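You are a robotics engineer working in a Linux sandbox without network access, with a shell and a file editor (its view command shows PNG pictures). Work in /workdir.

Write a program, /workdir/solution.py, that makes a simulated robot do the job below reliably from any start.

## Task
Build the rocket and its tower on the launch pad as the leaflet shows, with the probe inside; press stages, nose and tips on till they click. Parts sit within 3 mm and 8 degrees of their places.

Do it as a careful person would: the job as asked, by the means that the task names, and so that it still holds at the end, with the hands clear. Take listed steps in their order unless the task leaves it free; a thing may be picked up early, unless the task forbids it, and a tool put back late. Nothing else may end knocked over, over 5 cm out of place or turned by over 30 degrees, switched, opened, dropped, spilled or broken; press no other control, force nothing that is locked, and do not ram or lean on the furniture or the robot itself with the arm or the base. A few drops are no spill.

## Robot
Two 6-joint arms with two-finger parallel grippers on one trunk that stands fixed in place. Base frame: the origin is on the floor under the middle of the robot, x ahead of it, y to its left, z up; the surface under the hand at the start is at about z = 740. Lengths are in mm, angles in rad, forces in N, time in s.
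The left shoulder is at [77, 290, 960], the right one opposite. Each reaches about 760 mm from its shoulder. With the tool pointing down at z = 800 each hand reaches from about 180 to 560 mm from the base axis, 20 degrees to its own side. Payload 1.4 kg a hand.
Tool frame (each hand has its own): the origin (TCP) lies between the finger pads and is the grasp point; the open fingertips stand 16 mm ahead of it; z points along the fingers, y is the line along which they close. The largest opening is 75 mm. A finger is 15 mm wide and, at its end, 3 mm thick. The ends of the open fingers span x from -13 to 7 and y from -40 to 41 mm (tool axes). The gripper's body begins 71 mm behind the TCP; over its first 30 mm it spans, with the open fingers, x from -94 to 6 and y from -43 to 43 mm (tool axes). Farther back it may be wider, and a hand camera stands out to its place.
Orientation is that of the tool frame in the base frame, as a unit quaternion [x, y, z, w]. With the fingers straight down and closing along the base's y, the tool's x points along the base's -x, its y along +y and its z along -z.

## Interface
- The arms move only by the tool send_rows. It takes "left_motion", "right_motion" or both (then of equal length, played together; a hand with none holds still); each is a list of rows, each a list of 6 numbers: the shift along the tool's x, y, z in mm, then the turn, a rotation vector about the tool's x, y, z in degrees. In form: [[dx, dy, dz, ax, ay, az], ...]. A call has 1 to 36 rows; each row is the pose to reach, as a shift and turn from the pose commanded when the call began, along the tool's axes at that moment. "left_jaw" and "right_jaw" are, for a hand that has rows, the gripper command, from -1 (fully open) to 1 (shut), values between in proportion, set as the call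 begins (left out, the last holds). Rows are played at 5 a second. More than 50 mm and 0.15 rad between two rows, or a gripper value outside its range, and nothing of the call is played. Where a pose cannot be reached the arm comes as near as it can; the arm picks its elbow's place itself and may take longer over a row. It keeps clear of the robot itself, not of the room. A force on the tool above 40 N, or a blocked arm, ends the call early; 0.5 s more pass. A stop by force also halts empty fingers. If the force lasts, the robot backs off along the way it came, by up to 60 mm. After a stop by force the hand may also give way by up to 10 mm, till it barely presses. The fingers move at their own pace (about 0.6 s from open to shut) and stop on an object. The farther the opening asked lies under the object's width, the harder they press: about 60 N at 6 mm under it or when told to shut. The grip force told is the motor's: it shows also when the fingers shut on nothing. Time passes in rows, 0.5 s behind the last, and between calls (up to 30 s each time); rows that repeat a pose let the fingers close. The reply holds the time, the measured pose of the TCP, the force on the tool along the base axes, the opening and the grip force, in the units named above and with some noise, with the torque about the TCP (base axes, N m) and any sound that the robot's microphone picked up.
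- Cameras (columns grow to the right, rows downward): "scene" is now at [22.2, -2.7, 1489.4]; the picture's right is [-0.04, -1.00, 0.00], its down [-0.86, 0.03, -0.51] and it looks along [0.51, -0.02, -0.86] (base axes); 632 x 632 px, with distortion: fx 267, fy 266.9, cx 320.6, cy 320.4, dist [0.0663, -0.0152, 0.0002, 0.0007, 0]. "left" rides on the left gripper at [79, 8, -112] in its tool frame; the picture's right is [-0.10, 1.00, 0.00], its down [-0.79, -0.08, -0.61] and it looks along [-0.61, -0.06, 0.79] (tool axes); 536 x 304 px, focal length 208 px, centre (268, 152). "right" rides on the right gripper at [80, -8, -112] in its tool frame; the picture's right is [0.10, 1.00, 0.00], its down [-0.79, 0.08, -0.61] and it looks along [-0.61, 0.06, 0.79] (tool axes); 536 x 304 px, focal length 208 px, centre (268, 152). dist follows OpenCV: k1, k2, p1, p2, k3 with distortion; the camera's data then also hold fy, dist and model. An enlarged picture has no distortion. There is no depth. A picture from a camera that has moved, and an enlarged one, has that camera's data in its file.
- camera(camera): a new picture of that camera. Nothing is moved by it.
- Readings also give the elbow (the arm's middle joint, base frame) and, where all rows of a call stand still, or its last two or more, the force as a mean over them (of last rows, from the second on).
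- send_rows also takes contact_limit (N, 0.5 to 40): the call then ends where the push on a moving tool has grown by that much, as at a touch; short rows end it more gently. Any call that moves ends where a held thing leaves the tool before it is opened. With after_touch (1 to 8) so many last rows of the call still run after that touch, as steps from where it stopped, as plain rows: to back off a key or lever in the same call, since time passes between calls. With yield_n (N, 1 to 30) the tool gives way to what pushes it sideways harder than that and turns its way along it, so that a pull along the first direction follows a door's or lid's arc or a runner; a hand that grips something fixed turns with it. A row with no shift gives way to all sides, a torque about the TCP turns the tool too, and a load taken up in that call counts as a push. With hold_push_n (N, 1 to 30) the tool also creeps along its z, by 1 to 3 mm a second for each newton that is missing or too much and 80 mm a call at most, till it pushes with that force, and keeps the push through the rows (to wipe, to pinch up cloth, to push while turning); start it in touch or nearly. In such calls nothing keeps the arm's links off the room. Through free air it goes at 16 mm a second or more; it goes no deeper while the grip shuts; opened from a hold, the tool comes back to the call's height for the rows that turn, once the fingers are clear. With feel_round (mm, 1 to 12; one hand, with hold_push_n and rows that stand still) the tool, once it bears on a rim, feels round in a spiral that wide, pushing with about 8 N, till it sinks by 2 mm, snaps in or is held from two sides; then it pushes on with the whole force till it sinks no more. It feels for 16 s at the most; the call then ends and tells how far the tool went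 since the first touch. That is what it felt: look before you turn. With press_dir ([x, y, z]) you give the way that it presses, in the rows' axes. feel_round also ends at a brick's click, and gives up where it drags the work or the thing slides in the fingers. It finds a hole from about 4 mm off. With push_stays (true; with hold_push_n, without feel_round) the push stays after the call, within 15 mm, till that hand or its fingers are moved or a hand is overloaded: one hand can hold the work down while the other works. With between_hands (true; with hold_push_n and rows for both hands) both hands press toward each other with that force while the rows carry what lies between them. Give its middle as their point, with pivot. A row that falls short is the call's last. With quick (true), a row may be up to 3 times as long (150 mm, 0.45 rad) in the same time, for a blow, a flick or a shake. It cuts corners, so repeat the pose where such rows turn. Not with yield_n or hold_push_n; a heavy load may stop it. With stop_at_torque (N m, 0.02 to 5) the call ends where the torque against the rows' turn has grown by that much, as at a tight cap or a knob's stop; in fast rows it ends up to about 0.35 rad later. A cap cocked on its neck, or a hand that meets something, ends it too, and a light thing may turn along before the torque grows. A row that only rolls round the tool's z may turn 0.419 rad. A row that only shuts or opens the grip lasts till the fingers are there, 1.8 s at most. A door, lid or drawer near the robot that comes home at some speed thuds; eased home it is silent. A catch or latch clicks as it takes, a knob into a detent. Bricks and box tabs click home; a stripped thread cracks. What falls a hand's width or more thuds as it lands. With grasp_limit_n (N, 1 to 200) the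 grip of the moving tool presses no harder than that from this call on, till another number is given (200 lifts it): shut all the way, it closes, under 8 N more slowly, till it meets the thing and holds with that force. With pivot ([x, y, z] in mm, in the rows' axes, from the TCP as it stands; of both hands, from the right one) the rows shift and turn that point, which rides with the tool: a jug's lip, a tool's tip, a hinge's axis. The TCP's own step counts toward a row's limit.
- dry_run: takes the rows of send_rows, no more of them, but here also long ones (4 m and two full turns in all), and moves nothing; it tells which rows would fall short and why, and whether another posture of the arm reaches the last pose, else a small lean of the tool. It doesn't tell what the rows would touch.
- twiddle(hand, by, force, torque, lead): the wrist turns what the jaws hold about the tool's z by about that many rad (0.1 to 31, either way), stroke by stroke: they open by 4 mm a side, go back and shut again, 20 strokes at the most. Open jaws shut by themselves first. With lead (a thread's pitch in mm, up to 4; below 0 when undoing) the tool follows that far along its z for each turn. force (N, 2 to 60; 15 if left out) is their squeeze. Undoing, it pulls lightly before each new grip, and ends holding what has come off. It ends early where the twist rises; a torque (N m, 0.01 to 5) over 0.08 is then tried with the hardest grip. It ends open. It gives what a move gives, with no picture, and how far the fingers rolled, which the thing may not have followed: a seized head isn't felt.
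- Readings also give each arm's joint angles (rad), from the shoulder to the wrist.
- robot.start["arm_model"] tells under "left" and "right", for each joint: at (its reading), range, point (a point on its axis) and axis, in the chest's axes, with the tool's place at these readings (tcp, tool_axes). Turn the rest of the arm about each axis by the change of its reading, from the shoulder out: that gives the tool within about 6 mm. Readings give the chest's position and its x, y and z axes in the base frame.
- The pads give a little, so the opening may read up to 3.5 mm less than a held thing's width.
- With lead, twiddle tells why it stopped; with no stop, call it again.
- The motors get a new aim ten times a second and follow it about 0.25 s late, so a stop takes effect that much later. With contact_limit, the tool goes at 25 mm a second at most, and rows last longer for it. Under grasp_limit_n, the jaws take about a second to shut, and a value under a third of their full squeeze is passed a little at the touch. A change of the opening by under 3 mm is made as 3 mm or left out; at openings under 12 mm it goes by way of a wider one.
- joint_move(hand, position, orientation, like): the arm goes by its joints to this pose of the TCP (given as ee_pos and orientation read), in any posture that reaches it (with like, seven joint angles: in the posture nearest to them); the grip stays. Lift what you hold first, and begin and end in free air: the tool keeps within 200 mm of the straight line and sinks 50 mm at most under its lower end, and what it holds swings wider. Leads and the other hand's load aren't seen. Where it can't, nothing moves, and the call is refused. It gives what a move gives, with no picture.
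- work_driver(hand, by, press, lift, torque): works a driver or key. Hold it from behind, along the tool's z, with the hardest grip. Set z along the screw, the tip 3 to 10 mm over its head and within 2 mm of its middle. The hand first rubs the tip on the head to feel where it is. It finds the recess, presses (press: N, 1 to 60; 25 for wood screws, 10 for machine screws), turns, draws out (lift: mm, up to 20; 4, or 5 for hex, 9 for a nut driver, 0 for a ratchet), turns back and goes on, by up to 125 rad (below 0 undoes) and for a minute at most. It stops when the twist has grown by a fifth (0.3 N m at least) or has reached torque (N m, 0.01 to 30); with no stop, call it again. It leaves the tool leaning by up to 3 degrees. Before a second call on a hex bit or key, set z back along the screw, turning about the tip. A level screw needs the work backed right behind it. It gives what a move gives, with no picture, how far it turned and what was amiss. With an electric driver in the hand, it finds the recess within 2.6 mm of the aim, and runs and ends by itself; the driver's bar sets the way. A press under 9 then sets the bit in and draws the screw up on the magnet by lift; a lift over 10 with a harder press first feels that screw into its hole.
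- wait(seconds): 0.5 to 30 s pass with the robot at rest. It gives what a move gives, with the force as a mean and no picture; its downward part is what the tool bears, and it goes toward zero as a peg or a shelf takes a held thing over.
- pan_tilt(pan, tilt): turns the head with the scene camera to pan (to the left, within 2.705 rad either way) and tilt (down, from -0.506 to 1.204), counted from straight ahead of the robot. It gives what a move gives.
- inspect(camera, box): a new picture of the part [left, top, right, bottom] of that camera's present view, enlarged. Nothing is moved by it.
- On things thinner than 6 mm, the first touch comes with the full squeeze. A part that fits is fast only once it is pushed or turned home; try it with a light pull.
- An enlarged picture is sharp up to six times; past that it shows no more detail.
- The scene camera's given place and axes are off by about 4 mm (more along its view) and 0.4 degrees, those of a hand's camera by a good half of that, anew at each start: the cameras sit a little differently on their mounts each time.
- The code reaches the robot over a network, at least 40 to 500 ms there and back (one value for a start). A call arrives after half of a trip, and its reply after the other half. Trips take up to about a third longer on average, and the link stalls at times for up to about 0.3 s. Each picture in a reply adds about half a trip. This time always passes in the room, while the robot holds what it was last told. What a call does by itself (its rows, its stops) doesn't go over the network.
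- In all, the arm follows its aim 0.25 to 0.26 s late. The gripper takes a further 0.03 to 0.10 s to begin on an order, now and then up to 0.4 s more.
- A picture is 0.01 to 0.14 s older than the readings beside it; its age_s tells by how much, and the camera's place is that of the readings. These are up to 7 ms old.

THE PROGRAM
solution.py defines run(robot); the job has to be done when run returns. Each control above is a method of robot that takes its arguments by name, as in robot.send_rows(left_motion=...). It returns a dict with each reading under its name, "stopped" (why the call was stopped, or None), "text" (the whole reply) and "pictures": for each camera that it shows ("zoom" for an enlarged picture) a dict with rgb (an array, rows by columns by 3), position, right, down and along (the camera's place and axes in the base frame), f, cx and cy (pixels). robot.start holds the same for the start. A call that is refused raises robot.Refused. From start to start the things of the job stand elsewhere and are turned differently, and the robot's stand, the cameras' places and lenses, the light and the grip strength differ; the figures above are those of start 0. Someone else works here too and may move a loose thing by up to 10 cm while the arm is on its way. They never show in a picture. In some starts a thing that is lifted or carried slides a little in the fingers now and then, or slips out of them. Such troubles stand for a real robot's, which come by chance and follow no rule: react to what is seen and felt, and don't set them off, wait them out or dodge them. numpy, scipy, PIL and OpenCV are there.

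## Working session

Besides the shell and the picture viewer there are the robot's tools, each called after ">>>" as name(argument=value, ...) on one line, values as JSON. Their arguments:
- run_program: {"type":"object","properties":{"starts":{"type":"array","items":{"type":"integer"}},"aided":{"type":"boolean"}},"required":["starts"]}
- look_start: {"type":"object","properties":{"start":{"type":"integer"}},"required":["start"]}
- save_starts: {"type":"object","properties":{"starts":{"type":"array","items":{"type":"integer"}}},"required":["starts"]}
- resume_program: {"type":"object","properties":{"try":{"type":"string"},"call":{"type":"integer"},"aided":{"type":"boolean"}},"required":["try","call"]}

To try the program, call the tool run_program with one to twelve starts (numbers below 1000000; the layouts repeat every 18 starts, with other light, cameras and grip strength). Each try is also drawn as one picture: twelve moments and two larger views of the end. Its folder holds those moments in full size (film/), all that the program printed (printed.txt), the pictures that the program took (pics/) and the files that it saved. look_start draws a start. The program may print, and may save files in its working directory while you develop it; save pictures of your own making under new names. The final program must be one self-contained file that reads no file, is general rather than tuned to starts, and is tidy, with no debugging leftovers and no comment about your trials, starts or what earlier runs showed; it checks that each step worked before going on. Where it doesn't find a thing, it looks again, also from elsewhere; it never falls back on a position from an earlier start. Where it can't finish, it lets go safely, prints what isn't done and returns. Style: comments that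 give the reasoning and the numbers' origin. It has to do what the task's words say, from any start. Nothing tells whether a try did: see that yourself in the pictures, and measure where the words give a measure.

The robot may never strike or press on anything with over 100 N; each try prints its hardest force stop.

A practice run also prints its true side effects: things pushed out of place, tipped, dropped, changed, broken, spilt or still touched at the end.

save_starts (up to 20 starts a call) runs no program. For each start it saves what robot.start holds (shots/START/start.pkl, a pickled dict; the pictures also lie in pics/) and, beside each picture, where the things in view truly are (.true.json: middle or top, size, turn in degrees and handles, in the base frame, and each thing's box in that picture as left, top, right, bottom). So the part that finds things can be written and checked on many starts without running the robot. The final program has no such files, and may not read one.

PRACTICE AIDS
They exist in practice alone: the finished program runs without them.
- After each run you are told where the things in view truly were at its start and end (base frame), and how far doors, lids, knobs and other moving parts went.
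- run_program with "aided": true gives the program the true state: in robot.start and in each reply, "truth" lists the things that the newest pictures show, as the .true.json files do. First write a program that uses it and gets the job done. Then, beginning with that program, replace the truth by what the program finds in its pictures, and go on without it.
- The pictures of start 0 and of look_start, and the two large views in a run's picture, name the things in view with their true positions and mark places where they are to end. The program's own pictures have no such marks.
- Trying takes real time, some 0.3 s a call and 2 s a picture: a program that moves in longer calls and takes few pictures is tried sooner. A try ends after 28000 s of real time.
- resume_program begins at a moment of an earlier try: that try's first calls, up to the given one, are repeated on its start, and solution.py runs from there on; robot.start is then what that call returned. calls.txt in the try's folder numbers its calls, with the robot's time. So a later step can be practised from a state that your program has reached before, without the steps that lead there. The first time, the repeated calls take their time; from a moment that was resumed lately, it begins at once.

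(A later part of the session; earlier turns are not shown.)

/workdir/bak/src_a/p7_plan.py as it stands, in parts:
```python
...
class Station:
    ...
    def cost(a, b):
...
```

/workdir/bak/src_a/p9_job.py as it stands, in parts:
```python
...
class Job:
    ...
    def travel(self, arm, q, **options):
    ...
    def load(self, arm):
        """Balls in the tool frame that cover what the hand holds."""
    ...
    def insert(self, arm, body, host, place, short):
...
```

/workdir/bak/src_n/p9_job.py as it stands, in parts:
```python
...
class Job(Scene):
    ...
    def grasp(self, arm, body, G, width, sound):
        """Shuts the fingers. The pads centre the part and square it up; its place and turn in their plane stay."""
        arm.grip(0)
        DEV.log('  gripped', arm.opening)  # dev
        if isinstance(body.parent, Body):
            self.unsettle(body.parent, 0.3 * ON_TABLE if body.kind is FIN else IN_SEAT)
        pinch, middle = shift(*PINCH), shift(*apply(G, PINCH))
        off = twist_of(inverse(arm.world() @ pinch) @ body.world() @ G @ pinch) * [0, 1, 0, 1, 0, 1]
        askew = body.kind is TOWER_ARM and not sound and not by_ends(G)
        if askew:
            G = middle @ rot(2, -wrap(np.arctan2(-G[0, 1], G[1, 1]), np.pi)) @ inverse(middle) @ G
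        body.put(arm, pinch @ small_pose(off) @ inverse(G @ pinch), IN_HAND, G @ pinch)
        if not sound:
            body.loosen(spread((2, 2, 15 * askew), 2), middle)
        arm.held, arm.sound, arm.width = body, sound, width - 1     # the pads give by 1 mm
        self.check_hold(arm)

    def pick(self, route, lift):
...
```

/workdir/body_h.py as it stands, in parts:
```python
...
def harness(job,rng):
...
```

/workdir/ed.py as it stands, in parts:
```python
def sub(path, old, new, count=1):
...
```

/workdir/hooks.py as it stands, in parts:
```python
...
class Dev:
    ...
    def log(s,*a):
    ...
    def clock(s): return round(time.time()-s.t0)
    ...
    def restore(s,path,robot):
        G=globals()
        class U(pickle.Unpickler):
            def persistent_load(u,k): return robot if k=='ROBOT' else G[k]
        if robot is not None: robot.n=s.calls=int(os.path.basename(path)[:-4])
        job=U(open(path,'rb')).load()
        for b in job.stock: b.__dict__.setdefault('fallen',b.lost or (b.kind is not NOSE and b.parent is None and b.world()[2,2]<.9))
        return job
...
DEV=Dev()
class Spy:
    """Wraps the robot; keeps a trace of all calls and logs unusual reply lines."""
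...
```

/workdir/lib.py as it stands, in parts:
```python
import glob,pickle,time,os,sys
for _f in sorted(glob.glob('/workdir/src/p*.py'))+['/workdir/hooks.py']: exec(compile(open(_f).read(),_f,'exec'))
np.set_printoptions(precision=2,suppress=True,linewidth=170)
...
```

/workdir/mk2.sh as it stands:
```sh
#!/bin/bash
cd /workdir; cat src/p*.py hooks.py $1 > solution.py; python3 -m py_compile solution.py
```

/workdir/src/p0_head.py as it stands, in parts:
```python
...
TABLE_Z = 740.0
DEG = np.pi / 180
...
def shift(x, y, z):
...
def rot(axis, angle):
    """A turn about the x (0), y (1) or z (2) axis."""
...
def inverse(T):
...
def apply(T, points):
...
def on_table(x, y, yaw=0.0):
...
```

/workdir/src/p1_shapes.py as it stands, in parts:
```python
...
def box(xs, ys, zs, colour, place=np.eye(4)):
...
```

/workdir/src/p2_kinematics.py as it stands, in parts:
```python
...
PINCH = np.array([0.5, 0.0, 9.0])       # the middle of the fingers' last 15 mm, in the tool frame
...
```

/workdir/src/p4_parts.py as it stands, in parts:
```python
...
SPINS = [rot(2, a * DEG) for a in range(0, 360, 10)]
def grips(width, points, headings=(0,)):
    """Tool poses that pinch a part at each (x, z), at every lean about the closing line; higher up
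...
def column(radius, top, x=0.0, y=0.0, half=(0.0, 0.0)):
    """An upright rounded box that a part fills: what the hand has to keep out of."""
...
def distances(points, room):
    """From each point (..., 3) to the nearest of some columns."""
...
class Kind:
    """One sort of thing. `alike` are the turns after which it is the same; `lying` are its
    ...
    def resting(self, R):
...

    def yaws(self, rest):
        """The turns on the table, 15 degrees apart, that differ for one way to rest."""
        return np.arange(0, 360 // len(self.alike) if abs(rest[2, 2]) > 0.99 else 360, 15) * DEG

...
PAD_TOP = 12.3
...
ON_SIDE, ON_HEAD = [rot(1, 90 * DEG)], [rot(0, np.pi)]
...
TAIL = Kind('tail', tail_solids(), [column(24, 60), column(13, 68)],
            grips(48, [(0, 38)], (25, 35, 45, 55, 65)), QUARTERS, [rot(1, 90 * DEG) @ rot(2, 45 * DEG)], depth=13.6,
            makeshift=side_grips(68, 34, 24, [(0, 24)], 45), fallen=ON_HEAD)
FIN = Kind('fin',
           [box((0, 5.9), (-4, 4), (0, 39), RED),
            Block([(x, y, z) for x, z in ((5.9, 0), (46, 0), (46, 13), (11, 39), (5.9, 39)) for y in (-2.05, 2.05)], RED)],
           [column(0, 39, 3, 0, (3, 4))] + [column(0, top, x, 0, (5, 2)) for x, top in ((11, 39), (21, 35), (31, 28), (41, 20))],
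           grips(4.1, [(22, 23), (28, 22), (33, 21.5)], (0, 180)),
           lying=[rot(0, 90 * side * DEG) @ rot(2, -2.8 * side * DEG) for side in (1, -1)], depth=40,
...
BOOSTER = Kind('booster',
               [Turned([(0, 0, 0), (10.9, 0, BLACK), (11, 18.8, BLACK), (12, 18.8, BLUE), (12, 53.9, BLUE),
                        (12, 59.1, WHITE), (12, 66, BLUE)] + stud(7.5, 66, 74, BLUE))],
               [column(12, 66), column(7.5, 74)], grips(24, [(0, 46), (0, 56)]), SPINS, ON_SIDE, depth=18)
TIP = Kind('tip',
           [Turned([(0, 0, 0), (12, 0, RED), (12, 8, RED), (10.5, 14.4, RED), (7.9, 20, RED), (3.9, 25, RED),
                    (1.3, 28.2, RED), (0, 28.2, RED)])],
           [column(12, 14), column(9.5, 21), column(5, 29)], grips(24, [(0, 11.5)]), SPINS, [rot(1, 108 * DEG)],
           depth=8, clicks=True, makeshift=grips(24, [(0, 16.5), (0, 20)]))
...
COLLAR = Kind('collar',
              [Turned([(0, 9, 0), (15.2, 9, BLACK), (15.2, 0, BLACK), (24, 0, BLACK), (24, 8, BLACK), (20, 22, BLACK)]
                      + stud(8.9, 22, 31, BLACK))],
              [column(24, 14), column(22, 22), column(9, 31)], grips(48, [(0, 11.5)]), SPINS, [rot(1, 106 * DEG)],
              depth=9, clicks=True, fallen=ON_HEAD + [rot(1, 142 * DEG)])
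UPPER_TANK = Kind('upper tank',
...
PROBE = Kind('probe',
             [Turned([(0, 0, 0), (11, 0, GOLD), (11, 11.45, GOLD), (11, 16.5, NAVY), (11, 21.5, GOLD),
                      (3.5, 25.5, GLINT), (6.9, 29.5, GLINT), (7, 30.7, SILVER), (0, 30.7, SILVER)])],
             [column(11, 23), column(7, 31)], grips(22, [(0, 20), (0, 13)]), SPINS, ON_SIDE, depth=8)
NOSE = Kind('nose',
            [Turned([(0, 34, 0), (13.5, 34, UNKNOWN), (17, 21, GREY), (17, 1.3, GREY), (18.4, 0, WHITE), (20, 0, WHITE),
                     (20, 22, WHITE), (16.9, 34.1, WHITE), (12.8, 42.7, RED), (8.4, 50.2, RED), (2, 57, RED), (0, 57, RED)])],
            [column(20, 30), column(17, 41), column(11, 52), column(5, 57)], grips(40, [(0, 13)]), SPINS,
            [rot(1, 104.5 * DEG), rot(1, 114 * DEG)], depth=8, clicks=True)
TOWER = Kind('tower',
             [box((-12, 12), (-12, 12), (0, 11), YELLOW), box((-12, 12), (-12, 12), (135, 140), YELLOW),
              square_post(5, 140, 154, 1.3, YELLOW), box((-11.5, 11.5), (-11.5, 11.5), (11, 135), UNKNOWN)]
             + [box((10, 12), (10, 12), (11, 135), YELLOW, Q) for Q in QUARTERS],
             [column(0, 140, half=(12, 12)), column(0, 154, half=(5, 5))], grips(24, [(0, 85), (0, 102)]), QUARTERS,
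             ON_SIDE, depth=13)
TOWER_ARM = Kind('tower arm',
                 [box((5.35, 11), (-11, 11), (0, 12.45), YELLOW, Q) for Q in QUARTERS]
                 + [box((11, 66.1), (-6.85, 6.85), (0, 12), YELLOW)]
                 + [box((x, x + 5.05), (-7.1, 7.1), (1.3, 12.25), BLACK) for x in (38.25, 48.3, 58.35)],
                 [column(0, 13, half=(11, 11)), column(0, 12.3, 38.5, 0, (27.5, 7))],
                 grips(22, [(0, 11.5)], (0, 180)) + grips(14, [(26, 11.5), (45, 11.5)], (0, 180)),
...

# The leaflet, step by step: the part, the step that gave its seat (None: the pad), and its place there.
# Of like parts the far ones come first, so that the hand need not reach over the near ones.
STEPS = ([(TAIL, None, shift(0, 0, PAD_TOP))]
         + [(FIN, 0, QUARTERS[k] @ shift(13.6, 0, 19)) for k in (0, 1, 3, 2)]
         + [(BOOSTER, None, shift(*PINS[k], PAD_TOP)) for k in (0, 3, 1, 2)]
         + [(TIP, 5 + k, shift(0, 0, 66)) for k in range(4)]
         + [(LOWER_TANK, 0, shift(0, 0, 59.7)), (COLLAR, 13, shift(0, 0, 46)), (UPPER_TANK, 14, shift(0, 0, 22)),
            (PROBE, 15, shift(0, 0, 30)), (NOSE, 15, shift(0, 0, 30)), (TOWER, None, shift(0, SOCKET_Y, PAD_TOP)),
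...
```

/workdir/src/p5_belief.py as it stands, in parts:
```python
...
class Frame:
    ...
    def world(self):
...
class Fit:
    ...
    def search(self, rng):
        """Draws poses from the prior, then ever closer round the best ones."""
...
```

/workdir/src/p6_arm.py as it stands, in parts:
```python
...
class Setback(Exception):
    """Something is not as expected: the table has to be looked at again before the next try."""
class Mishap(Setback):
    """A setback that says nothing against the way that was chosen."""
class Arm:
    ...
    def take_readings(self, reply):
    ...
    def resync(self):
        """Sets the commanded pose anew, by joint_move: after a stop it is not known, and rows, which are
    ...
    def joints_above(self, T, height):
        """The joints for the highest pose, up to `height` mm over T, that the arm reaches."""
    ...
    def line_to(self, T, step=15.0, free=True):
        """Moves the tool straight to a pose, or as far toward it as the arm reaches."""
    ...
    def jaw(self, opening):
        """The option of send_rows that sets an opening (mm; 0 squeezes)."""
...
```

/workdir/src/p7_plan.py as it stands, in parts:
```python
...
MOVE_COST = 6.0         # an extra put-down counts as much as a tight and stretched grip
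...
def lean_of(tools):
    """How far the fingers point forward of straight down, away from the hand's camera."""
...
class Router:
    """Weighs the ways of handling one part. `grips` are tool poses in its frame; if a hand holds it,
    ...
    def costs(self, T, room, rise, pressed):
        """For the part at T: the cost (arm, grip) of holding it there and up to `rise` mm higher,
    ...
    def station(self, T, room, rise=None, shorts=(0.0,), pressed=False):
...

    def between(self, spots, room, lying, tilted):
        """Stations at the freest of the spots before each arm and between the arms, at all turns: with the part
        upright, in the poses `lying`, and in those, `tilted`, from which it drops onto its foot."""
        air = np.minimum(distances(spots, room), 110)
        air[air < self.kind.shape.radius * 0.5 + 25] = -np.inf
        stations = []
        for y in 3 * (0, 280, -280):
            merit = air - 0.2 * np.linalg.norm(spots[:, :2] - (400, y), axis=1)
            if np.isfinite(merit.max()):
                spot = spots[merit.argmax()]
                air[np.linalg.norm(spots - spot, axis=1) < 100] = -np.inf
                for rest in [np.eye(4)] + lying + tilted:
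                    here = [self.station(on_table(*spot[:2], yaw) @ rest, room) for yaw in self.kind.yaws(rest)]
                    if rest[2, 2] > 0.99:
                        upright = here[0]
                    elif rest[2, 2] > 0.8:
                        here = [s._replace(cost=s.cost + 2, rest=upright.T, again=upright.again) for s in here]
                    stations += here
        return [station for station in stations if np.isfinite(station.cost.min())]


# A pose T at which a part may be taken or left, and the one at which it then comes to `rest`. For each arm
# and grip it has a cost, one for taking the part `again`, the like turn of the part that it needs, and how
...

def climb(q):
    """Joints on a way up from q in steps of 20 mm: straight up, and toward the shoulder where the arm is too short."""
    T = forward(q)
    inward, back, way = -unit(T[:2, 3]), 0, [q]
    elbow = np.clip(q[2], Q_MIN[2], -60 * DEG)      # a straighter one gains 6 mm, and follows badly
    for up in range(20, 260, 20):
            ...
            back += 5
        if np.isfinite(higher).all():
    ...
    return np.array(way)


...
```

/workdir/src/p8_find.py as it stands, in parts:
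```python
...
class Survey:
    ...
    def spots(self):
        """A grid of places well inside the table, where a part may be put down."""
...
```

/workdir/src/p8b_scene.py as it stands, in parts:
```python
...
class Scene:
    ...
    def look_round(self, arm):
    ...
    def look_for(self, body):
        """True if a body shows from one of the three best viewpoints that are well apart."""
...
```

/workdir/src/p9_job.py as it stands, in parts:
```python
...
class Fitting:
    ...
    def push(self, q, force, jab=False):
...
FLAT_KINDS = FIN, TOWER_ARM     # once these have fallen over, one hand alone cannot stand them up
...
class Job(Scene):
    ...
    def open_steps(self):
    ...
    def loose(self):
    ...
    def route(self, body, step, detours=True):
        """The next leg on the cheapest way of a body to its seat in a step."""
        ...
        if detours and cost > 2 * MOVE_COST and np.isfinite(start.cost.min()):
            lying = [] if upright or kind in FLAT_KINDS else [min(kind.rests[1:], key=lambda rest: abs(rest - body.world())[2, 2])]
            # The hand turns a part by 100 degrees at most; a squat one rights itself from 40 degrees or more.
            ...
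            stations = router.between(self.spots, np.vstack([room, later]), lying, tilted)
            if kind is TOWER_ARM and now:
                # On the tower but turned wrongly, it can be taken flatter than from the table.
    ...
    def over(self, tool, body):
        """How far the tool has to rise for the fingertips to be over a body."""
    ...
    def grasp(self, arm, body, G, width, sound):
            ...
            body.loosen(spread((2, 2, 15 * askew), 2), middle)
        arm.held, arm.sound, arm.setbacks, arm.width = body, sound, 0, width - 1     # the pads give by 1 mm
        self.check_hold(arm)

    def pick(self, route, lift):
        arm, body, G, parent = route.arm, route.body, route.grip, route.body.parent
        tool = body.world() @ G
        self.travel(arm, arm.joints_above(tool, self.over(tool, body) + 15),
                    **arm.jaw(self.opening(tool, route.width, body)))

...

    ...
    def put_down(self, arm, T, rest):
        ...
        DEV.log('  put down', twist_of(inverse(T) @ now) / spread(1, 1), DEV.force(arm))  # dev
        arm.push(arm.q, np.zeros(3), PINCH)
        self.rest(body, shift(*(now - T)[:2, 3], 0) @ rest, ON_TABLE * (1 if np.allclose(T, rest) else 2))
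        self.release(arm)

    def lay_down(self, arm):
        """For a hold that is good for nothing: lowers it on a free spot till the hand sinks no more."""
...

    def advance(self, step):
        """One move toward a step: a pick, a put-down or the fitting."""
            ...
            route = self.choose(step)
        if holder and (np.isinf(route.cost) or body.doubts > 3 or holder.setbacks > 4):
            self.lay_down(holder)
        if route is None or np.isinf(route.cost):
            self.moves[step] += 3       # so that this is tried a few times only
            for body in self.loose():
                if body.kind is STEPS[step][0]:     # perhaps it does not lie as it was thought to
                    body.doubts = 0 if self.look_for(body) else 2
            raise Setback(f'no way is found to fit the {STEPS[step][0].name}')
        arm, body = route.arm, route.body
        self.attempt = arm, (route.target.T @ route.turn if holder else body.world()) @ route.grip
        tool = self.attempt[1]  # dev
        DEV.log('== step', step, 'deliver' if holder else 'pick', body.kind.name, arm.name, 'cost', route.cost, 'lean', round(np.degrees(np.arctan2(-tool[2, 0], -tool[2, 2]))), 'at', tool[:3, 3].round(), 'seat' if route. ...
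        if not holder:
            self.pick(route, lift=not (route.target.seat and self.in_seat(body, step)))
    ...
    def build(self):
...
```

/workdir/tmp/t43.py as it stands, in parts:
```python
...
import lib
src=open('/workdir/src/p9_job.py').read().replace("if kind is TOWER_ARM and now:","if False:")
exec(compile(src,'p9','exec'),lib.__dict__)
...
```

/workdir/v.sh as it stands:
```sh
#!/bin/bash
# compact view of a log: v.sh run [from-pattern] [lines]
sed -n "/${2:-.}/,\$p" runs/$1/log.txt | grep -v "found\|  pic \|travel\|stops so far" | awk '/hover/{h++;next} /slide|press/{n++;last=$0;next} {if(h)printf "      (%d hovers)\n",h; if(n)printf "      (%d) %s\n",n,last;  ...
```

```bash
cd /workdir && cat > tmp/t94.py <<'P'
import sys;sys.path.insert(0,'/workdir')
from lib import *
job=DEV.restore('runs/052_start2/ck/641.pkl',None)
room=np.zeros((0,7))
for kind,tilts in ((TIP,(108,0,25,33,38)),(COLLAR,(142,106,180,0,40,49,55))):
    router=Router(job.arms[1:],kind)
    lean=np.degrees(lean_of(router.grips))
    for tilt in tilts:
        rest=kind.resting(rot(1,tilt*DEG))
        c=np.min([router.station(on_table(410,-280,yaw)@rest,room).cost[0] for yaw in np.arange(0,360,30)*DEG],0)
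        print(kind.name,tilt,' '.join('%d%s:%.0f'%(lean[g],'' if router.sound[g] else 'm',c[g]) for g in range(len(c)) if np.isfinite(c[g]) and (tilt>100 or abs(lean[g])>50 or tilt==0)))
P
OMP_NUM_THREADS=1 python3 tmp/t94.py; sed -n 76,99p src/p2_kinematics.py
```

```text
tip 108 -142:8 -135:5 -127:3 -119:2 -112:2 -105:1 -97:1 -90:1 -82:2 -75:2 -67:3 82:4 90:3 97:2 105:1 112:1 119:1 127:1 135:2 142:2 150:3 157:4 -112m:5 -105m:5 -97m:5 97m:6 105m:5 112m:5 119m:5
tip 0 -29:4 -22:3 -14:2 -7:2 0:1 7:1 14:1 22:1 29:1 37:1 45:1 52:3 -37m:9 -29m:6 -22m:5 -14m:4 -7m:4 0m:4 7m:3 14m:3 22m:3 29m:3 37m:3 45m:4 52m:5 -37m:7 -29m:6 -22m:5 -14m:4 -7m:4 0m:4 7m:3 14m:3 22m:3 29m:3 37m:3 45m:4 52m:5
tip 25 -59:4 -52:3 52:0 59:0 67:1 75:1 -59m:6 -52m:5 52m:3 59m:3 67m:4 75m:4 -59m:6 -52m:5 52m:3 59m:3 67m:4 75m:4 82m:6
tip 33 -67:3 -59:2 -52:2 52:0 59:0 67:0 75:1 82:1 -67m:6 -59m:5 -52m:5 52m:3 59m:3 67m:3 75m:4 82m:4 90m:7 -67m:6 -59m:5 -52m:5 52m:3 59m:3 67m:3 75m:4 82m:4 90m:6
tip 38 -75:5 -67:3 -59:2 -52:1 52:0 59:0 67:0 75:0 82:1 90:2 -75m:7 -67m:6 -59m:5 -52m:4 52m:3 59m:3 67m:3 75m:3 82m:4 90m:4 -75m:7 -67m:6 -59m:5 -52m:4 52m:3 59m:3 67m:3 75m:3 82m:4 90m:4
collar 142 -180:0 -172:1 -165:2 -157:1 -150:1 -142:1 -135:0 -127:0 -119:0 -112:0 -105:0 -97:1 -90:1 105:4 112:3 119:2 127:1 135:1 142:1 150:0 157:0 165:0 172:0
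collar 106 -142:4 -135:3 -127:2 -119:1 -112:1 -105:0 -97:0 -90:0 -82:0 -75:0 -67:0 -59:1 -52:2 67:4 75:3 82:2 90:1 97:1 105:1 112:0 119:0 127:0 135:0 142:0 150:1 157:1
collar 180 -180:1 -172:0 -165:0 -157:0 -150:0 -142:0 -135:1 -127:2 142:4 150:3 157:2 165:1 172:1
collar 0 -29:4 -22:3 -14:2 -7:2 0:1 7:1 14:1 22:1 29:1 37:1 45:1 52:3
collar 40 -75:3 -67:2 -59:2 -52:1 52:0 59:0 67:0 75:0 82:1 90:1 97:3
collar 49 -90:5 -82:3 -75:2 -67:2 -59:1 -52:1 52:0 59:0 67:0 75:0 82:0 90:1 97:1 105:2
collar 55 -97:6 -90:3 -82:2 -75:2 -67:1 -59:1 -52:0 52:1 59:0 67:0 75:0 82:0 90:0 97:1 105:1 112:3
    return np.interp(z, (-60, 16), (27, 3))


def finger_balls():
    """Balls (x, y from the inner face, z, radius) that fill a finger."""
    balls = []
    for z, n in ((14.5, 3), (9, 4), (3, 4), (-4, 4), (-12, 4), (-21, 4), (-31, 4), (-43, 4), (-57, 5)):
        r = finger_thickness(z) / 2
        balls += [(x, r, z, r) for x in np.linspace(7.5 - 0.8 * r, finger_back(z) + 0.8 * r, n)]
    return np.array(balls)


FINGER_BALLS = finger_balls()
# The gripper's plate and motors, and the camera on its stalk (tool frame).
HAND_BALLS = np.array([(x, y, -80, 17) for x in (-4, -28, -52, -76) for y in (-30, 0, 30)]
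                      + [(-46, 0, z, 34) for z in (-108, -138, -166)] + [(-70, 0, -98, 22)]
                      + [(x, 0, -115, 10) for x in (8, 26, 44, 62)] + [(83, 0, -120, 15)]
                      + [(x, y, z, 3) for x, z in ((99, -121), (88, -107)) for y in (-16, 0, 16)], float)
# Balls along the links: (joint frame, x, y, z, radius).
LINK_BALLS = np.array([(3, 0, 0, 0, 48), (3, 0, 0, -45, 42), (3, 45, 0, -74, 38), (3, 80, 0, -74, 38)]
                      + [(2, x, 0, 60, 42) for x in (0, 50, 100, 150, 200)]
                      + [(1, 0, 0, z, 46) for z in (0, 60, 120, 180, 264)], float)
```

```bash
cd /workdir && grep -n "class Body" -A32 src/p5_belief.py | head -60; cat ed.py; grep -n "skin" -B1 -A6 src/p1_shapes.py | head -60
```

```text
73:class Body(Frame):
74-    """A thing on the table, in the rack, in a hand or on the rocket."""
75-
76-    def __init__(self, belief, kind, parent=None, T=np.eye(4), sigma=np.zeros(6)):
77-        self.kind = kind
78-        self.built = False          # has it been put in its place, and checked there?
79-        self.clicked = self.fallen = False
80-        self.lost = parent is None
81-        self.doubts = 0             # pictures in a row that should have shown it and did not
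82-        super().__init__(belief, parent, T, sigma)
83-
84-    def relabel(self, turn):
85-        """Turns its frame by one of the turns after which it is the same."""
86-        self.T, A, P = self.T @ turn, adjoint(inverse(turn)), self.belief.P
87-        P[self.slot] = A @ P[self.slot]
88-        P[:, self.slot] = P[:, self.slot] @ A.T
89-
90-    def line(self):
91-        """It, and the bodies that it stands on."""
92-        return [self] + (self.parent.line() if isinstance(self.parent, Body) else [])
93-
94-
95-class Fit:
96-    """Moves some things as one, by a twist in the frame `pivot`, till their edges lie on those in
97-    a picture. `prior` is the twist's covariance. `share` is the part of the edges that is met,
98-    each counting as clearly as it would show; in `plain_share` all count alike."""
99-
100-    FEWEST = 12     # edge points under which a picture tells nothing
101-
102-    def __init__(self, picture, camera, things, moving, pivot, prior, rng):
103-        self.picture, self.camera, self.things, self.moving, self.pivot = picture, camera, things, moving, pivot
104-        self.twist, self.information = np.zeros(6), np.zeros((6, 6))
105-        self.share = self.plain_share = self.count = 0
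def sub(path, old, new, count=1):
    s=open(path).read()
    assert s.count(old)>=1, (path, old)
    open(path,'w').write(s.replace(old,new,count))
def between(path, start, end, new):
    s=open(path).read()
    a=s.index(start);b=s.index(end,a) if end else len(s)
    open(path,'w').write(s[:a]+new+s[b:])
156-        self.radius = np.linalg.norm(self.corners - self.centre, axis=1).max() + 0.5
157:        self.skin = hull_points(self.corners, 240)
158-        edges = [e for s in solids if np.any(s.colour != UNKNOWN) for e in s.fixed_edges()]
159-        self.fixed = [np.vstack(part) for part in zip(*edges)] if edges else [np.zeros((0, 3))] * 2
160-
161-    def edges(self, eye):
162-        """Points on all edges that may show from `eye`, and the edges' directions there."""
163-        edges = [self.fixed] + [e for s in self.solids for e in s.outline_edges(eye)]
```

```bash
cd /workdir && cat > tmp/e.py <<'P'
from ed import *
p4,p5,p7,p9='src/p4_parts.py','src/p5_belief.py','src/p7_plan.py','src/p9_job.py'
sub(p4,"""grips(48, [(0, 11.5)]), SPINS, [rot(1, 106 * DEG)],
              depth=9, clicks=True, fallen=ON_HEAD + [rot(1, 142 * DEG)])""","""grips(48, [(0, 11.5)]), SPINS, [rot(1, 142 * DEG)],
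              depth=9, clicks=True, fallen=ON_HEAD + [rot(1, 106 * DEG)])""")
sub(p4,"""             ON_SIDE, depth=13)""","""             ON_SIDE, depth=13, makeshift=grips(24, [(0, 15), (0, 50), (0, 128)]))""")
sub(p4,"""
# The leaflet, step by step""","""# Shut fingers that point at a spot on the ground, at every lean and turn: for pushing a part along.
POINTER = Kind('spot', [box((-1, 1), (-1, 1), (-3, -2), BLACK)], [column(0, -2)], grips(0, [(0, 0)], range(0, 360, 45)))

# The leaflet, step by step""")
sub(p4,"""    def yaws(self, rest):""","""    def teeter(self):
        \"\"\"For a round part: the pose on its rim from which it just drops onto its foot, and the pose that it then has.
        It is tilted by 7 degrees less than would bring its middle over the rim.\"\"\"
        rim = self.columns[0, 4]
        tilt = rot(1, np.arctan2(rim, self.height / 2) - 7 * DEG)
        return self.resting(tilt), self.resting(tilt) @ shift(rim, 0, 0) @ inverse(tilt) @ shift(-rim, 0, 0)

    def yaws(self, rest):""")
sub(p5,"""        self.doubts = 0             # pictures in a row that should have shown it and did not
""","""        self.doubts = 0             # pictures in a row that should have shown it and did not
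        self.misses = self.laid = 0     # tries in a row to take it; times that it was put down lying
""")
between(p7,"    def between(self","# A pose T at which",'''    def between(self, spots, room, rests):
        """Stations at the freest of the spots before each arm and between the arms. `rests` are the ways to let
        the part go, each at all turns, as (its pose, the pose that it then takes, an extra cost)."""
        air = np.minimum(distances(spots, room), 110)
        air[air < self.kind.shape.radius * 0.5 + 25] = -np.inf
        stations = []
        for y in 3 * (0, 280, -280):
            merit = air - 0.2 * np.linalg.norm(spots[:, :2] - (400, y), axis=1)
            if np.isfinite(merit.max()):
                spot = spots[merit.argmax()]
                air[np.linalg.norm(spots - spot, axis=1) < 100] = -np.inf
                for left, rest, extra in rests:
                    after = None if rest is left else self.station(on_table(*spot[:2]), room)
                    for place in (on_table(*spot[:2], yaw) for yaw in self.kind.yaws(left)):
                        here = self.station(place @ left, room)
                        stations.append(here._replace(cost=here.cost + extra, rest=place @ rest, again=(after or here).cost))
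        return [station for station in stations if np.isfinite(station.cost.min())]


''')
sub(p7,"""def climb(q):""",'''def best_shove(arms, body, room, spots, rng):
    """The arm, its tool's pose behind a body and the shift that push the body along its ground; None if there is
    no way to. A good one ends on free ground near the robot, and does not set a round part rolling."""
    T, router, pushes = body.world(), Router(arms, POINTER), []
    skin = apply(T, body.kind.shape.skin)
    middle, walls = skin.mean(0) * [1, 1, 0], room[room[:, 6] > skin[:, 2].min() + 2]
    for heading, length in itertools.product(np.arange(0, 360, 15) * DEG, (30, 50, 75)):
        way = rot(2, heading)[:3, 0]
        air = distances(skin + np.linspace(0, length, 11)[:, None, None] * way, walls)
        jammed, end = (air == 0).sum(1), (middle + length * way)[:2]
        if jammed.max() <= jammed[0] + 3 and np.linalg.norm(spots[:, :2] - end, axis=1).min() < 25:
            rolling = (body.kind.round or body.kind is TAIL) * abs(np.cross(way, T[:3, 2])[2])
            pushes.append((length / 40 - min(air[-1].min(), 25) / 3 + np.linalg.norm(end - (400, 0)) / 50
                           + 3 * rolling + 2 * rng.random(), length, way))
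    least, best = np.inf, None
    for cost, length, way in sorted(pushes, key=lambda push: push[0]):
        rear = ((skin - middle) @ way)[np.abs(np.cross(skin - middle, way)[:, 2]) < 10].min()
        for ground, gap in itertools.product((TABLE_Z, TABLE_Z + PAD_TOP), (14, 22)):
            if cost < least and ground < skin[:, 2].max() - 3:
                start, stroke = shift(*middle + (rear - gap) * way) @ shift(0, 0, ground), (length + gap - 7) * way
                hands = [router.costs(start, np.vstack([room, body.kind.room(T)]), 50, False)[0]]
                hands += [router.costs(shift(*share * stroke) @ start, room, 0, False)[0] for share in (0.3, 0.65, 1)]
                total = cost + np.mean(hands, axis=0)
                if total.min() < least:
                    i, g = np.unravel_index(total.argmin(), total.shape)
                    # For a flat part the fingertips go down from 3.5 mm over the ground to 1.
                    down = 2.5 * (skin[:, 2].max() < ground + 10)
                    least, best = total.min(), (arms[i], shift(0, 0, -down) @ start @ POINTER.grips[g], stroke)
    return best


def climb(q):''')
between(p9,"            lying = [] if upright","            if kind is TOWER_ARM and now",'''            rests = [(kind.rests[0], kind.rests[0], 0)]
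            if not upright and kind not in FLAT_KINDS:
                # Laying it down anew gets dearer each time, so that this does not go on for ever.
                lying = min(kind.rests[1:], key=lambda rest: abs(rest - body.world())[2, 2])
                rests.append((lying, lying, MOVE_COST * body.laid))
                # The hand turns a part by 100 degrees at most; a squat one does the remainder by itself.
                if body.fallen and kind.round and kind is not BOOSTER:
                    rests.append((*kind.teeter(), 2))
            stations = router.between(self.spots, np.vstack([room, later]), rests)
''')
sub(p9,"""        arm.held, arm.sound, arm.setbacks, arm.width = body, sound, 0, width - 1     # the pads give by 1 mm
""","""        arm.held, arm.sound, arm.width = body, sound, width - 1     # the pads give by 1 mm
        arm.setbacks = body.misses = 0
""")
sub(p9,"""        tool = body.world() @ G
        self.travel(arm, arm.joints_above(tool, self.over(tool, body) + 15),""","""        tool = body.world() @ G
        body.misses += 1
        self.travel(arm, arm.joints_above(tool, self.over(tool, body) + 15),""")
sub(p9,"""        arm.push(arm.q, np.zeros(3), PINCH)
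        self.rest(""","""        arm.push(arm.q, np.zeros(3), PINCH)
        body.laid += rest[2, 2] < 0.9
        self.rest(""")
sub(p9,"""    def advance(self, step):""",'''    def shove(self, body):
        """Pushes a part that cannot be taken as it lies to freer ground, where it is then sought anew."""
        body.misses = 0
        if not (way := best_shove(self.arms, body, self.room(body), self.spots, self.rng)):
            raise Setback(f'no hand gets at the {body.kind.name}')
        arm, tool, stroke = way
        DEV.log('== shove', body.kind.name, arm.name, 'at', apply(tool, PINCH), 'by', stroke, 'along', tool[:3, 2], 'call', DEV.calls)  # dev
        self.travel(arm, arm.joints_above(tool, max(self.over(tool, body) + 15, 40)), **arm.jaw(0))
        self.look_round(arm)
        arm.line_to(shift(0, 0, 8) @ tool)
        self.look_round(arm)
        body.lost = body.fallen = True
        for place, step in ((tool, 4.0), (shift(*stroke) @ tool, 3.0), (shift(*0.9 * stroke[:2], 30) @ tool, 8.0)):
            arm.line_to(place, step, free=False)
        raise Mishap(f'the {body.kind.name} has been pushed aside')

    def advance(self, step):''')
between(p9,"""        if holder and (np.isinf(route.cost) or body.doubts""","        arm, body = route.arm, route.body\n        self.attempt",'''        if holder and (np.isinf(route.cost) or body.doubts > 3 or holder.setbacks > 4):
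            self.lay_down(holder)
        spare = [] if holder else [body for body in self.loose() if body.kind is STEPS[step][0] and not body.parent]
        for body in spare:
            if body.misses > (2 if route else 0):
                self.shove(body)
        if route is None:
            self.moves[step] += 2       # so that this is tried a few times only
            for body in spare:      # perhaps it does not lie as it was thought to
                body.misses += 1
                body.doubts = 0 if self.look_for(body) else 2
            raise Setback(f'no way is found to fit the {STEPS[step][0].name}')
''')
sub('hooks.py',"        for b in job.stock: b.__dict__.setdefault('fallen'","        for b in job.stock: b.__dict__.setdefault('misses',0);b.__dict__.setdefault('laid',0)\n        for b in job.stock: b.__dict__.setdefault('fallen'")
P
PYTHONPATH=. python3 tmp/e.py && grep -n "def on_table" -A3 src/p0_head.py src/p1*.py src/p4*.py; cat > tmp/t95.py <<'P'
import sys;sys.path.insert(0,'/workdir')
from tmp.t93 import *
print(len(POINTER.grips),[ (k.name,np.degrees(np.arccos(k.teeter()[0][2,2])).round(),k.teeter()[1][:3,2:].T) for k in (TIP,COLLAR,NOSE,PROBE)])
def near(run,call):
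    return max(int(f[:-4]) for f in os.listdir(f'runs/{run}/ck') if int(f[:-4])<=call)
def calls(run,kind):
    import re
    c=0
    for l in open(f'runs/{run}/log.txt'):
        if m:=re.search(r'call (\d+)',l): c=int(m[1])
        if 'no way is found to fit the '+kind in l: break
    return min(int(f[:-4]) for f in os.listdir(f'runs/{run}/ck') if int(f[:-4])>c+3)
for run,kind,step in (('052_start2',FIN,4),('052_start2',BOOSTER,8),('052_start2',TOWER,18),('052_start3',TOWER,18),('052_start3',FIN,4)):
    ck=calls(run,kind.name) if (run,kind)!=('052_start3',FIN) else 302
    job=load(run,ck)
    b=[b for b in job.loose() if b.kind is kind and b.parent is None]
    print(run,ck,kind.name,[job.middle(x)[:3,3] for x in b],job.open_steps()[0])
    b=b[-1] if kind is not BOOSTER else min(b,key=lambda b:b.world()[2,2])
    t0=time.time();r=job.route(b,step);print('  route',r.cost,round(time.time()-t0))
    t0=time.time();w=best_shove(job.arms,b,job.room(b),job.spots,job.rng)
    print('  shove',w and (w[0].name,apply(w[1],PINCH),w[1][:3,2],w[2]),round(time.time()-t0))
P
OMP_NUM_THREADS=1 python3 tmp/t95.py
```

```text
src/p0_head.py:76:def on_table(x, y, yaw=0.0):
src/p0_head.py-77-    return shift(x, y, TABLE_Z) @ rot(2, yaw)
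src/p0_head.py-78-
384 [('tip', np.float64(33.0), array([[ 0.  ,  0.  ,  1.  ],
       [-9.74,  0.  , -0.  ]])), ('collar', np.float64(50.0), array([[  0.  ,   0.  ,   1.  ],
       [-20.52,   0.  ,  -0.  ]])), ('nose', np.float64(28.0), array([[ -0.  ,   0.  ,   1.  ],
       [-15.76,   0.  ,   0.  ]])), ('probe', np.float64(29.0), array([[ 0. ,  0. ,  1. ],
       [-8.7,  0. , -0. ]]))]
052_start2 274 fin [array([381.24,  86.29, 743.2 ])] 4
  route inf 0
  shove ('left', array([345.79,  48.61, 750.15]), array([-0.  , -0.38, -0.92]), array([45.96, 45.96,  0.  ])) 2
052_start2 465 booster [array([425.61,  37.16, 752.11])] 8
  route inf 0
  shove ('left', array([396.39,  89.39, 764.95]), array([ 0.38,  0.  , -0.92]), array([ 22.5 , -38.97,   0.  ])) 1
052_start2 1227 tower [array([708.42, 298.3 , 752.04])] 18
  route inf 0
  shove ('left', array([739.23, 272.62, 765.61]), array([ 0.79,  0.  , -0.61]), array([-38.97,  22.5 ,   0.  ])) 2
052_start3 1425 tower [array([521.08,  60.74, 753.  ])] 18
  route inf 0
  shove ('left', array([548.14,  26.37, 765.36]), array([ 0.35, -0.35, -0.87]), array([-22.5 ,  38.97,   0.  ])) 1
052_start3 302 fin [array([432.  , -29.38, 772.25])] 4
  route 0.5889139066297895 0
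  shove ('right', array([429.42, -55.65, 765.36]), array([ 0.5 ,  0.  , -0.87]), array([11.65, 43.47,  0.  ])) 1
```

```bash
cd /workdir && cat > resume1.sh <<'E'
#!/bin/bash
# resume1.sh RUN CALL STEP : goes on from a checkpoint with that one step only
(cat body_h.py | sed '1,/^def build_on/{/^def build_on/!d}'; cat <<F
def run(robot):
    job=DEV.restore('/workdir/runs/$1/ck/$2.pkl',Spy(robot))
    for arm in job.arms:
        arm.take_readings(robot.start);arm.aim=arm.q;arm.in_step=False;arm.resync()
    job.skip=set(range(20))-{$3};job.drops=[];job.moves.clear()
    harness(job,None)
    try:
        job.build()
    except Exception:
        DEV.log(traceback.format_exc());raise
    print('open',job.open_steps());DEV.log('end',DEV.clock(),job.open_steps())
DO={k:0 for k in range(20)}
F
) > tmp/body_resume.py
./mk2.sh tmp/body_resume.py
E
chmod +x resume1.sh; ./resume1.sh 052_start2 274 4
```

```text
(no output)
```

>>> resume_program(try="052_start2", call=274, aided=true)

```text
start 2: the program ran to its end; ended at 711 s after 79 calls; force stops 0; side effects: none; picture: runs/053_start2/film.png
truly, at the start (base frame, mm): rocket tail middle [414.0, 274.0, 774.0], turned -117.0 degrees; rocket fin middle [388.0, 50.0, 766.0], turned 5.0 degrees; rocket fin middle [391.0, 14.0, 766.0], turned 5.0 degrees; rocket fin middle [395.0, -22.0, 766.0], turned 5.0 degrees; rocket fin middle [398.0, -58.0, 766.0], turned 5.0 degrees; space probe middle [571.0, 379.0, 755.0], turned -130.0 degrees; side booster middle [442.0, 187.0, 777.0], turned -172.0 degrees; side booster middle [478.0, -358.0, 777.0], turned -128.0 degrees; side booster middle [629.0, -155.0, 777.0], turned 139.0 degrees; side booster middle [439.0, -185.0, 777.0], turned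 38.0 degrees; launch tower middle [604.0, 164.0, 817.0], turned -110.0 degrees; tower arm middle [514.0, -181.0, 746.0], turned -143.0 degrees; lower tank middle [579.0, 248.0, 767.0], turned 119.0 degrees; tapered collar middle [372.0, 355.0, 755.0], turned 100.0 degrees; upper tank middle [373.0, 174.0, 759.0], turned 162.0 degrees; nose cone middle [629.0, 362.0, 758.0], turned -114.0 degrees
truly, at the end (base frame, mm): rocket tail middle [560.0, -19.0, 787.0], turned -91.0 degrees; rocket fin middle [524.0, -18.0, 792.0], turned 179.0 degrees; rocket fin middle [560.0, 17.0, 791.0], turned 89.0 degrees; rocket fin middle [558.0, -55.0, 792.0], turned -95.0 degrees; space probe middle [571.0, 379.0, 755.0], turned -130.0 degrees; side booster middle [431.0, 41.0, 752.0], turned 7.0 degrees; side booster middle [629.0, -155.0, 777.0], turned 139.0 degrees; side booster middle [439.0, -185.0, 777.0], turned 38.0 degrees; launch tower middle [604.0, 164.0, 817.0], turned -110.0 degrees; tower arm middle [514.0, -181.0, 746.0], turned -143.0 degrees; lower tank middle [579.0, 248.0, 767.0], turned 119.0 degrees; tapered collar middle [372.0, 355.0, 755.0], turned 100.0 degrees; upper tank middle [373.0, 174.0, 759.0], turned 162.0 degrees; nose cone middle [629.0, 362.0, 758.0], turned -114.0 degrees; booster tip middle [388.0, -177.0, 754.0], turned 104.0 degrees; booster tip middle [594.0, -285.0, 754.0], turned -124.0 degrees
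Setback: no way is found to fit the fin
Setback: the fin has been pushed aside
open []
```

```bash
cd /workdir && W=150 ./v.sh $(ls -t runs | head -1) "" 30; ./resume1.sh 052_start2 465 8
```

```text
 slid fin 0.61 0.81 [ 1.67 -1.51 0.49 -0.13 -0.27 -0.6 ]
== recover []
== shove fin right at [339.78 58.71 753.06] by [77.94 45. 0. ] along [ 0.35 0.35 -0.87] call 282
!! SETBACK the fin has been pushed aside
== recover ['fin']
== step 4 pick fin left cost 24.24 lean 13 at [443. 108. 762.] table short 0.0 t 528 call 291
 slid fin 0.48 0.63 [-1.43 1.34 -0.56 1.42 -1.24 3.03]
 centred after 1 [ 0.07 0.44 0.41 0.58 0.79 -0.82]
 lifted False [-0.05 0.44 -0.57 0.23 1.2 -0.44] 44.4
== hand over left G [-0.61 0. -0.79] [28. 0. 22.] at [469.21 110.62 888.28] [2.32 2.55 2.93] call 304
 centred after 1 [-0.1 0.34 0.11 -0.25 -0.85 0.42]
== step 4 deliver fin right cost 1.28 lean 37 at [508. -23. 800.] seat short 0 t 598 call 322
 (6 hovers)
 landed [ 0.62 -0.24 39.9 ] [ 0.09 0.19 -0.38] F [0.5, 1.0, 1.4]
 (11) slide 8 [ 4.39 -3.06 0.13] [-0.14 -1.03 0.26] F [0.4, 0.3, 9.6]
 slid [ 2.23 -1.13 2.32] [-0.13 -0.72 -0.1 ] F [-3.4, -2.3, 1.5]
 (1) slide 8 [ 4.06 -2.13 -0.05] [-0.18 -1.05 0.13] F [-0.5, -1.1, 9.5]
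 slid [ 2.05 -1.27 2.24] [-0.2 -0.64 -0.12] F [-1.1, -1.4, 2.4]
 left [ 0.04 -0.49 0.38] [ 0.48 0.04 -1.14] F [0.7, 0.6, 0.2]
end 677 []
```

>>> resume_program(try="052_start2", call=465, aided=true)

```text
start 2: the program ran to its end; ended at 1138 s after 119 calls; force stops 0; side effects: none; picture: runs/054_start2/film.png
truly, at the start (base frame, mm): rocket tail middle [414.0, 274.0, 774.0], turned -117.0 degrees; rocket fin middle [388.0, 50.0, 766.0], turned 5.0 degrees; rocket fin middle [391.0, 14.0, 766.0], turned 5.0 degrees; rocket fin middle [395.0, -22.0, 766.0], turned 5.0 degrees; rocket fin middle [398.0, -58.0, 766.0], turned 5.0 degrees; space probe middle [571.0, 379.0, 755.0], turned -130.0 degrees; side booster middle [442.0, 187.0, 777.0], turned -172.0 degrees; side booster middle [478.0, -358.0, 777.0], turned -128.0 degrees; side booster middle [629.0, -155.0, 777.0], turned 139.0 degrees; side booster middle [439.0, -185.0, 777.0], turned 38.0 degrees; launch tower middle [604.0, 164.0, 817.0], turned -110.0 degrees; tower arm middle [514.0, -181.0, 746.0], turned -143.0 degrees; lower tank middle [579.0, 248.0, 767.0], turned 119.0 degrees; tapered collar middle [372.0, 355.0, 755.0], turned 100.0 degrees; upper tank middle [373.0, 174.0, 759.0], turned 162.0 degrees; nose cone middle [629.0, 362.0, 758.0], turned -114.0 degrees
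truly, at the end (base frame, mm): rocket tail middle [560.0, -19.0, 787.0], turned -90.0 degrees; rocket fin middle [386.0, 90.0, 743.0], turned 13.0 degrees; rocket fin middle [559.0, 17.0, 791.0], turned 90.0 degrees; rocket fin middle [560.0, -56.0, 792.0], turned -90.0 degrees; space probe middle [571.0, 379.0, 755.0], turned -130.0 degrees; side booster middle [526.0, -52.0, 790.0], turned 82.0 degrees; side booster middle [593.0, 14.0, 790.0], turned -81.0 degrees; side booster middle [593.0, -52.0, 790.0], turned -158.0 degrees; side booster middle [526.0, 14.0, 790.0], turned -117.0 degrees; launch tower middle [604.0, 164.0, 817.0], turned -110.0 degrees; lower tank middle [579.0, 248.0, 767.0], turned 119.0 degrees; tapered collar middle [372.0, 355.0, 755.0], turned 100.0 degrees; nose cone middle [629.0, 362.0, 758.0], turned -114.0 degrees; booster tip middle [388.0, -177.0, 754.0], turned 104.0 degrees; booster tip middle [594.0, -285.0, 754.0], turned -124.0 degrees; booster tip middle [413.0, -395.0, 754.0], turned -109.0 degrees
Setback: no way is found to fit the booster
Setback: the booster has been pushed aside
Setback: no way is found to fit the booster
Setback: the booster has been pushed aside
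Setback: no way is found to fit the booster
Setback: the booster has been pushed aside
open []
```

```bash
cd /workdir && W=150 ./v.sh $(ls -t runs | head -1) "" 30
```

```text
== recover []
== shove booster left at [396.34 89.32 764.95] by [ 22.5 -38.97 0. ] along [ 0.38 0. -0.92] call 473
!! SETBACK the booster has been pushed aside
== recover ['booster']
== recover []
== shove booster right at [400.23 66.45 765.61] by [ 22.5 -38.97 0. ] along [ 0.43 0.43 -0.79] call 491
!! SETBACK the booster has been pushed aside
== recover ['booster']
== recover []
== shove booster right at [403.38 63.17 765.36] by [ 22.5 -38.97 0. ] along [ 0.35 0.35 -0.87] call 517
!! SETBACK the booster has been pushed aside
== recover ['booster']
== step 8 pick booster left cost 16.34 lean 15 at [435. -1. 761.] table short 0.0 t 668 call 526
 centred after 5 [ 0.46 0.24 -0.07 0.63 -0.78 -2.88]
== step 8 deliver booster left cost 12.07 lean 16 at [346. 505. 764.] table short 0.0 t 727 call 543
 slid booster 0.52 0.92 [-0.85 0.02 -0.12 -0.24 -0.8 -0.19]
 put down [-0.04 -0.03 -0.42 0.32 -1.57 1.23] [-1.0, 0.9, 2.7]
== step 8 pick booster left cost 5.88 lean -22 at [338. 522. 760.] seat short 0 t 777 call 554
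 centred after 1 [-0.27 0.71 -0.05 0.05 0.62 0.16]
== step 8 deliver booster left cost 2.76 lean 68 at [514. -59. 812.] seat short 0 t 791 call 563
 (7 hovers)
 landed [-0.2 0.01 17.72] [-0.01 -0.2 0.15] F [0.1, 0.1, -0.6]
 (3) slide 6 [-0.45 -0.88 -0.53] [-1.11 1.34 -0.62] F [2.5, 0.4, 3.1]
 slid [ 0.15 -0.07 0.75] [-1.15 1.39 -0.55] F [-0.6, 0.3, 1.9]
 left [0.18 0.16 0.69] [ 0.08 0.11 -0.01] F [1.2, 0.5, -0.7]
end 872 []
```

```bash
cd /workdir && cp -r src bak/src_p; ./resume1.sh 052_start2 559 10
```

```text
(no output)
```

>>> resume_program(try="052_start2", call=559, aided=true)

```text
start 2: the program ran to its end; ended at 1228 s after 68 calls; force stops 0; side effects: none; picture: runs/055_start2/film.png
truly, at the start (base frame, mm): rocket tail middle [414.0, 274.0, 774.0], turned -117.0 degrees; rocket fin middle [388.0, 50.0, 766.0], turned 5.0 degrees; rocket fin middle [391.0, 14.0, 766.0], turned 5.0 degrees; rocket fin middle [395.0, -22.0, 766.0], turned 5.0 degrees; rocket fin middle [398.0, -58.0, 766.0], turned 5.0 degrees; space probe middle [571.0, 379.0, 755.0], turned -130.0 degrees; side booster middle [442.0, 187.0, 777.0], turned -172.0 degrees; side booster middle [478.0, -358.0, 777.0], turned -128.0 degrees; side booster middle [629.0, -155.0, 777.0], turned 139.0 degrees; side booster middle [439.0, -185.0, 777.0], turned 38.0 degrees; launch tower middle [604.0, 164.0, 817.0], turned -110.0 degrees; tower arm middle [514.0, -181.0, 746.0], turned -143.0 degrees; lower tank middle [579.0, 248.0, 767.0], turned 119.0 degrees; tapered collar middle [372.0, 355.0, 755.0], turned 100.0 degrees; upper tank middle [373.0, 174.0, 759.0], turned 162.0 degrees; nose cone middle [629.0, 362.0, 758.0], turned -114.0 degrees
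truly, at the end (base frame, mm): rocket tail middle [560.0, -19.0, 787.0], turned -90.0 degrees; rocket fin middle [386.0, 90.0, 743.0], turned 13.0 degrees; rocket fin middle [596.0, -19.0, 791.0], turned 0.0 degrees; rocket fin middle [559.0, 17.0, 791.0], turned 90.0 degrees; rocket fin middle [560.0, -56.0, 791.0], turned -90.0 degrees; space probe middle [571.0, 379.0, 755.0], turned -130.0 degrees; side booster middle [431.0, 41.0, 752.0], turned 7.0 degrees; side booster middle [594.0, 14.0, 790.0], turned -81.0 degrees; side booster middle [593.0, -52.0, 790.0], turned -158.0 degrees; side booster middle [527.0, 14.0, 790.0], turned -116.0 degrees; launch tower middle [604.0, 164.0, 817.0], turned -110.0 degrees; tower arm middle [470.0, 135.0, 746.0], turned -105.0 degrees; lower tank middle [579.0, 248.0, 767.0], turned 119.0 degrees; tapered collar middle [372.0, 355.0, 755.0], turned 100.0 degrees; upper tank middle [373.0, 174.0, 759.0], turned 162.0 degrees; nose cone middle [629.0, 362.0, 758.0], turned -114.0 degrees
open []
```

```bash
cd /workdir && W=150 ./v.sh $(ls -t runs | head -1) "" 30; ./resume1.sh 052_start0 973 14
```

```text
== step 10 pick tip right cost 17.8 lean 40 at [ 410. -219. 758.] table short 0.0 t 224 call 561
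 centred after 1 [-0.42 -0.32 -0.1 0.74 0.17 0.23]
== step 10 deliver tip right cost 15.12 lean -36 at [ 510. -187. 765.] table short 0.0 t 285 call 571
 put down [-0.28 -0.48 -0. 1.98 -0.52 1.09] [1.5, 0.8, 0.5]
== step 10 pick tip right cost 3.3 lean 30 at [ 505. -197. 761.] seat short 0 t 355 call 581
 centred after 1 [ 0.16 -0.35 -0.04 1.54 -0.59 -0.79]
== step 10 deliver tip right cost 2.75 lean 29 at [583. -59. 840.] seat short 0 t 370 call 590
 (12 hovers)
 landed [-1.47 -0.87 6.84] [ 0.1 -0.16 -0.69] F [-0.7, 0.8, 0.0]
 (5) slide 11 [ 0.48 -0.31 2.69] [ 0.26 -0.2 0.08] F [-4.9, -2.6, 10.6]
 slid [1.65 0.94 5.88] [ 0.46 -0.77 0.07] F [-0.6, -0.5, 2.2]
 (3) press 20 [0.46 1.11 1.16] [ 0.29 -0.23 0.15] F [-3.5, -1.9, 10.5]
 !! stopped in row 19 (right hand): the arm was blocked; the commanded pose is now the measured one
 (1) press 24 [1.95 0.94 4. ] [ 0.55 -0.65 0.06] F [1.5, 0.2, 2.7]
 !! heard: snap
 !! stopped in row 20 (right hand): the arm was blocked; the commanded pose is now the measured one
 (1) press 28 [ 2.06 1.98 -0.49] [ 0.37 -0.43 0.15] F [4.1, 1.1, 4.0]
 left [ 0.06 0.07 -0.06] [-0.04 -0.18 0. ] F [0.1, 0.4, -0.6]
end 599 []
```

>>> resume_program(try="052_start0", call=973, aided=true)

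```text
start 0: the program ran to its end; ended at 2094 s after 78 calls; force stops 0; side effects: rocket fin is still touched; picture: runs/056_start0/film.png
truly, at the start (base frame, mm): rocket tail middle [321.0, 264.0, 774.0], turned -50.0 degrees; rocket fin middle [381.0, 17.0, 766.0], turned -15.0 degrees; rocket fin middle [372.0, -18.0, 766.0], turned -15.0 degrees; rocket fin middle [363.0, -53.0, 766.0], turned -15.0 degrees; rocket fin middle [354.0, -88.0, 766.0], turned -15.0 degrees; space probe middle [571.0, 192.0, 755.0], turned 36.0 degrees; side booster middle [638.0, -51.0, 777.0], turned 109.0 degrees; side booster middle [394.0, -323.0, 777.0], turned -126.0 degrees; side booster middle [360.0, -242.0, 777.0], turned 161.0 degrees; side booster middle [346.0, -148.0, 777.0], turned -145.0 degrees; launch tower middle [558.0, 149.0, 817.0], turned -85.0 degrees; tower arm middle [683.0, 4.0, 746.0], turned 11.0 degrees; lower tank middle [483.0, 416.0, 767.0], turned 57.0 degrees; tapered collar middle [440.0, 100.0, 755.0], turned -103.0 degrees; upper tank middle [342.0, 87.0, 759.0], turned -152.0 degrees; nose cone middle [682.0, 130.0, 758.0], turned -60.0 degrees
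truly, at the end (base frame, mm): rocket tail middle [510.0, -69.0, 787.0], turned -90.0 degrees; rocket fin middle [510.0, -33.0, 791.0], turned 90.0 degrees; rocket fin middle [510.0, -105.0, 791.0], turned -90.0 degrees; space probe middle [571.0, 192.0, 755.0], turned 36.0 degrees; side booster middle [544.0, -35.0, 790.0], turned 125.0 degrees; side booster middle [544.0, -102.0, 790.0], turned 75.0 degrees; side booster middle [477.0, -102.0, 790.0], turned 118.0 degrees; side booster middle [477.0, -36.0, 790.0], turned -124.0 degrees; launch tower middle [581.0, 408.0, 752.0], turned -24.0 degrees; tower arm middle [375.0, 414.0, 746.0], turned 123.0 degrees; lower tank middle [510.0, -69.0, 840.0], turned -96.0 degrees; tapered collar middle [510.0, -69.0, 874.0], turned 98.0 degrees; upper tank middle [341.0, 79.0, 759.0], turned -151.0 degrees; nose cone middle [682.0, 130.0, 758.0], turned -60.0 degrees; booster tip middle [544.0, -102.0, 833.0], turned 141.0 degrees; booster tip middle [477.0, -36.0, 833.0], turned 68.0 degrees
Setback: the collar is not where it was
open []
```

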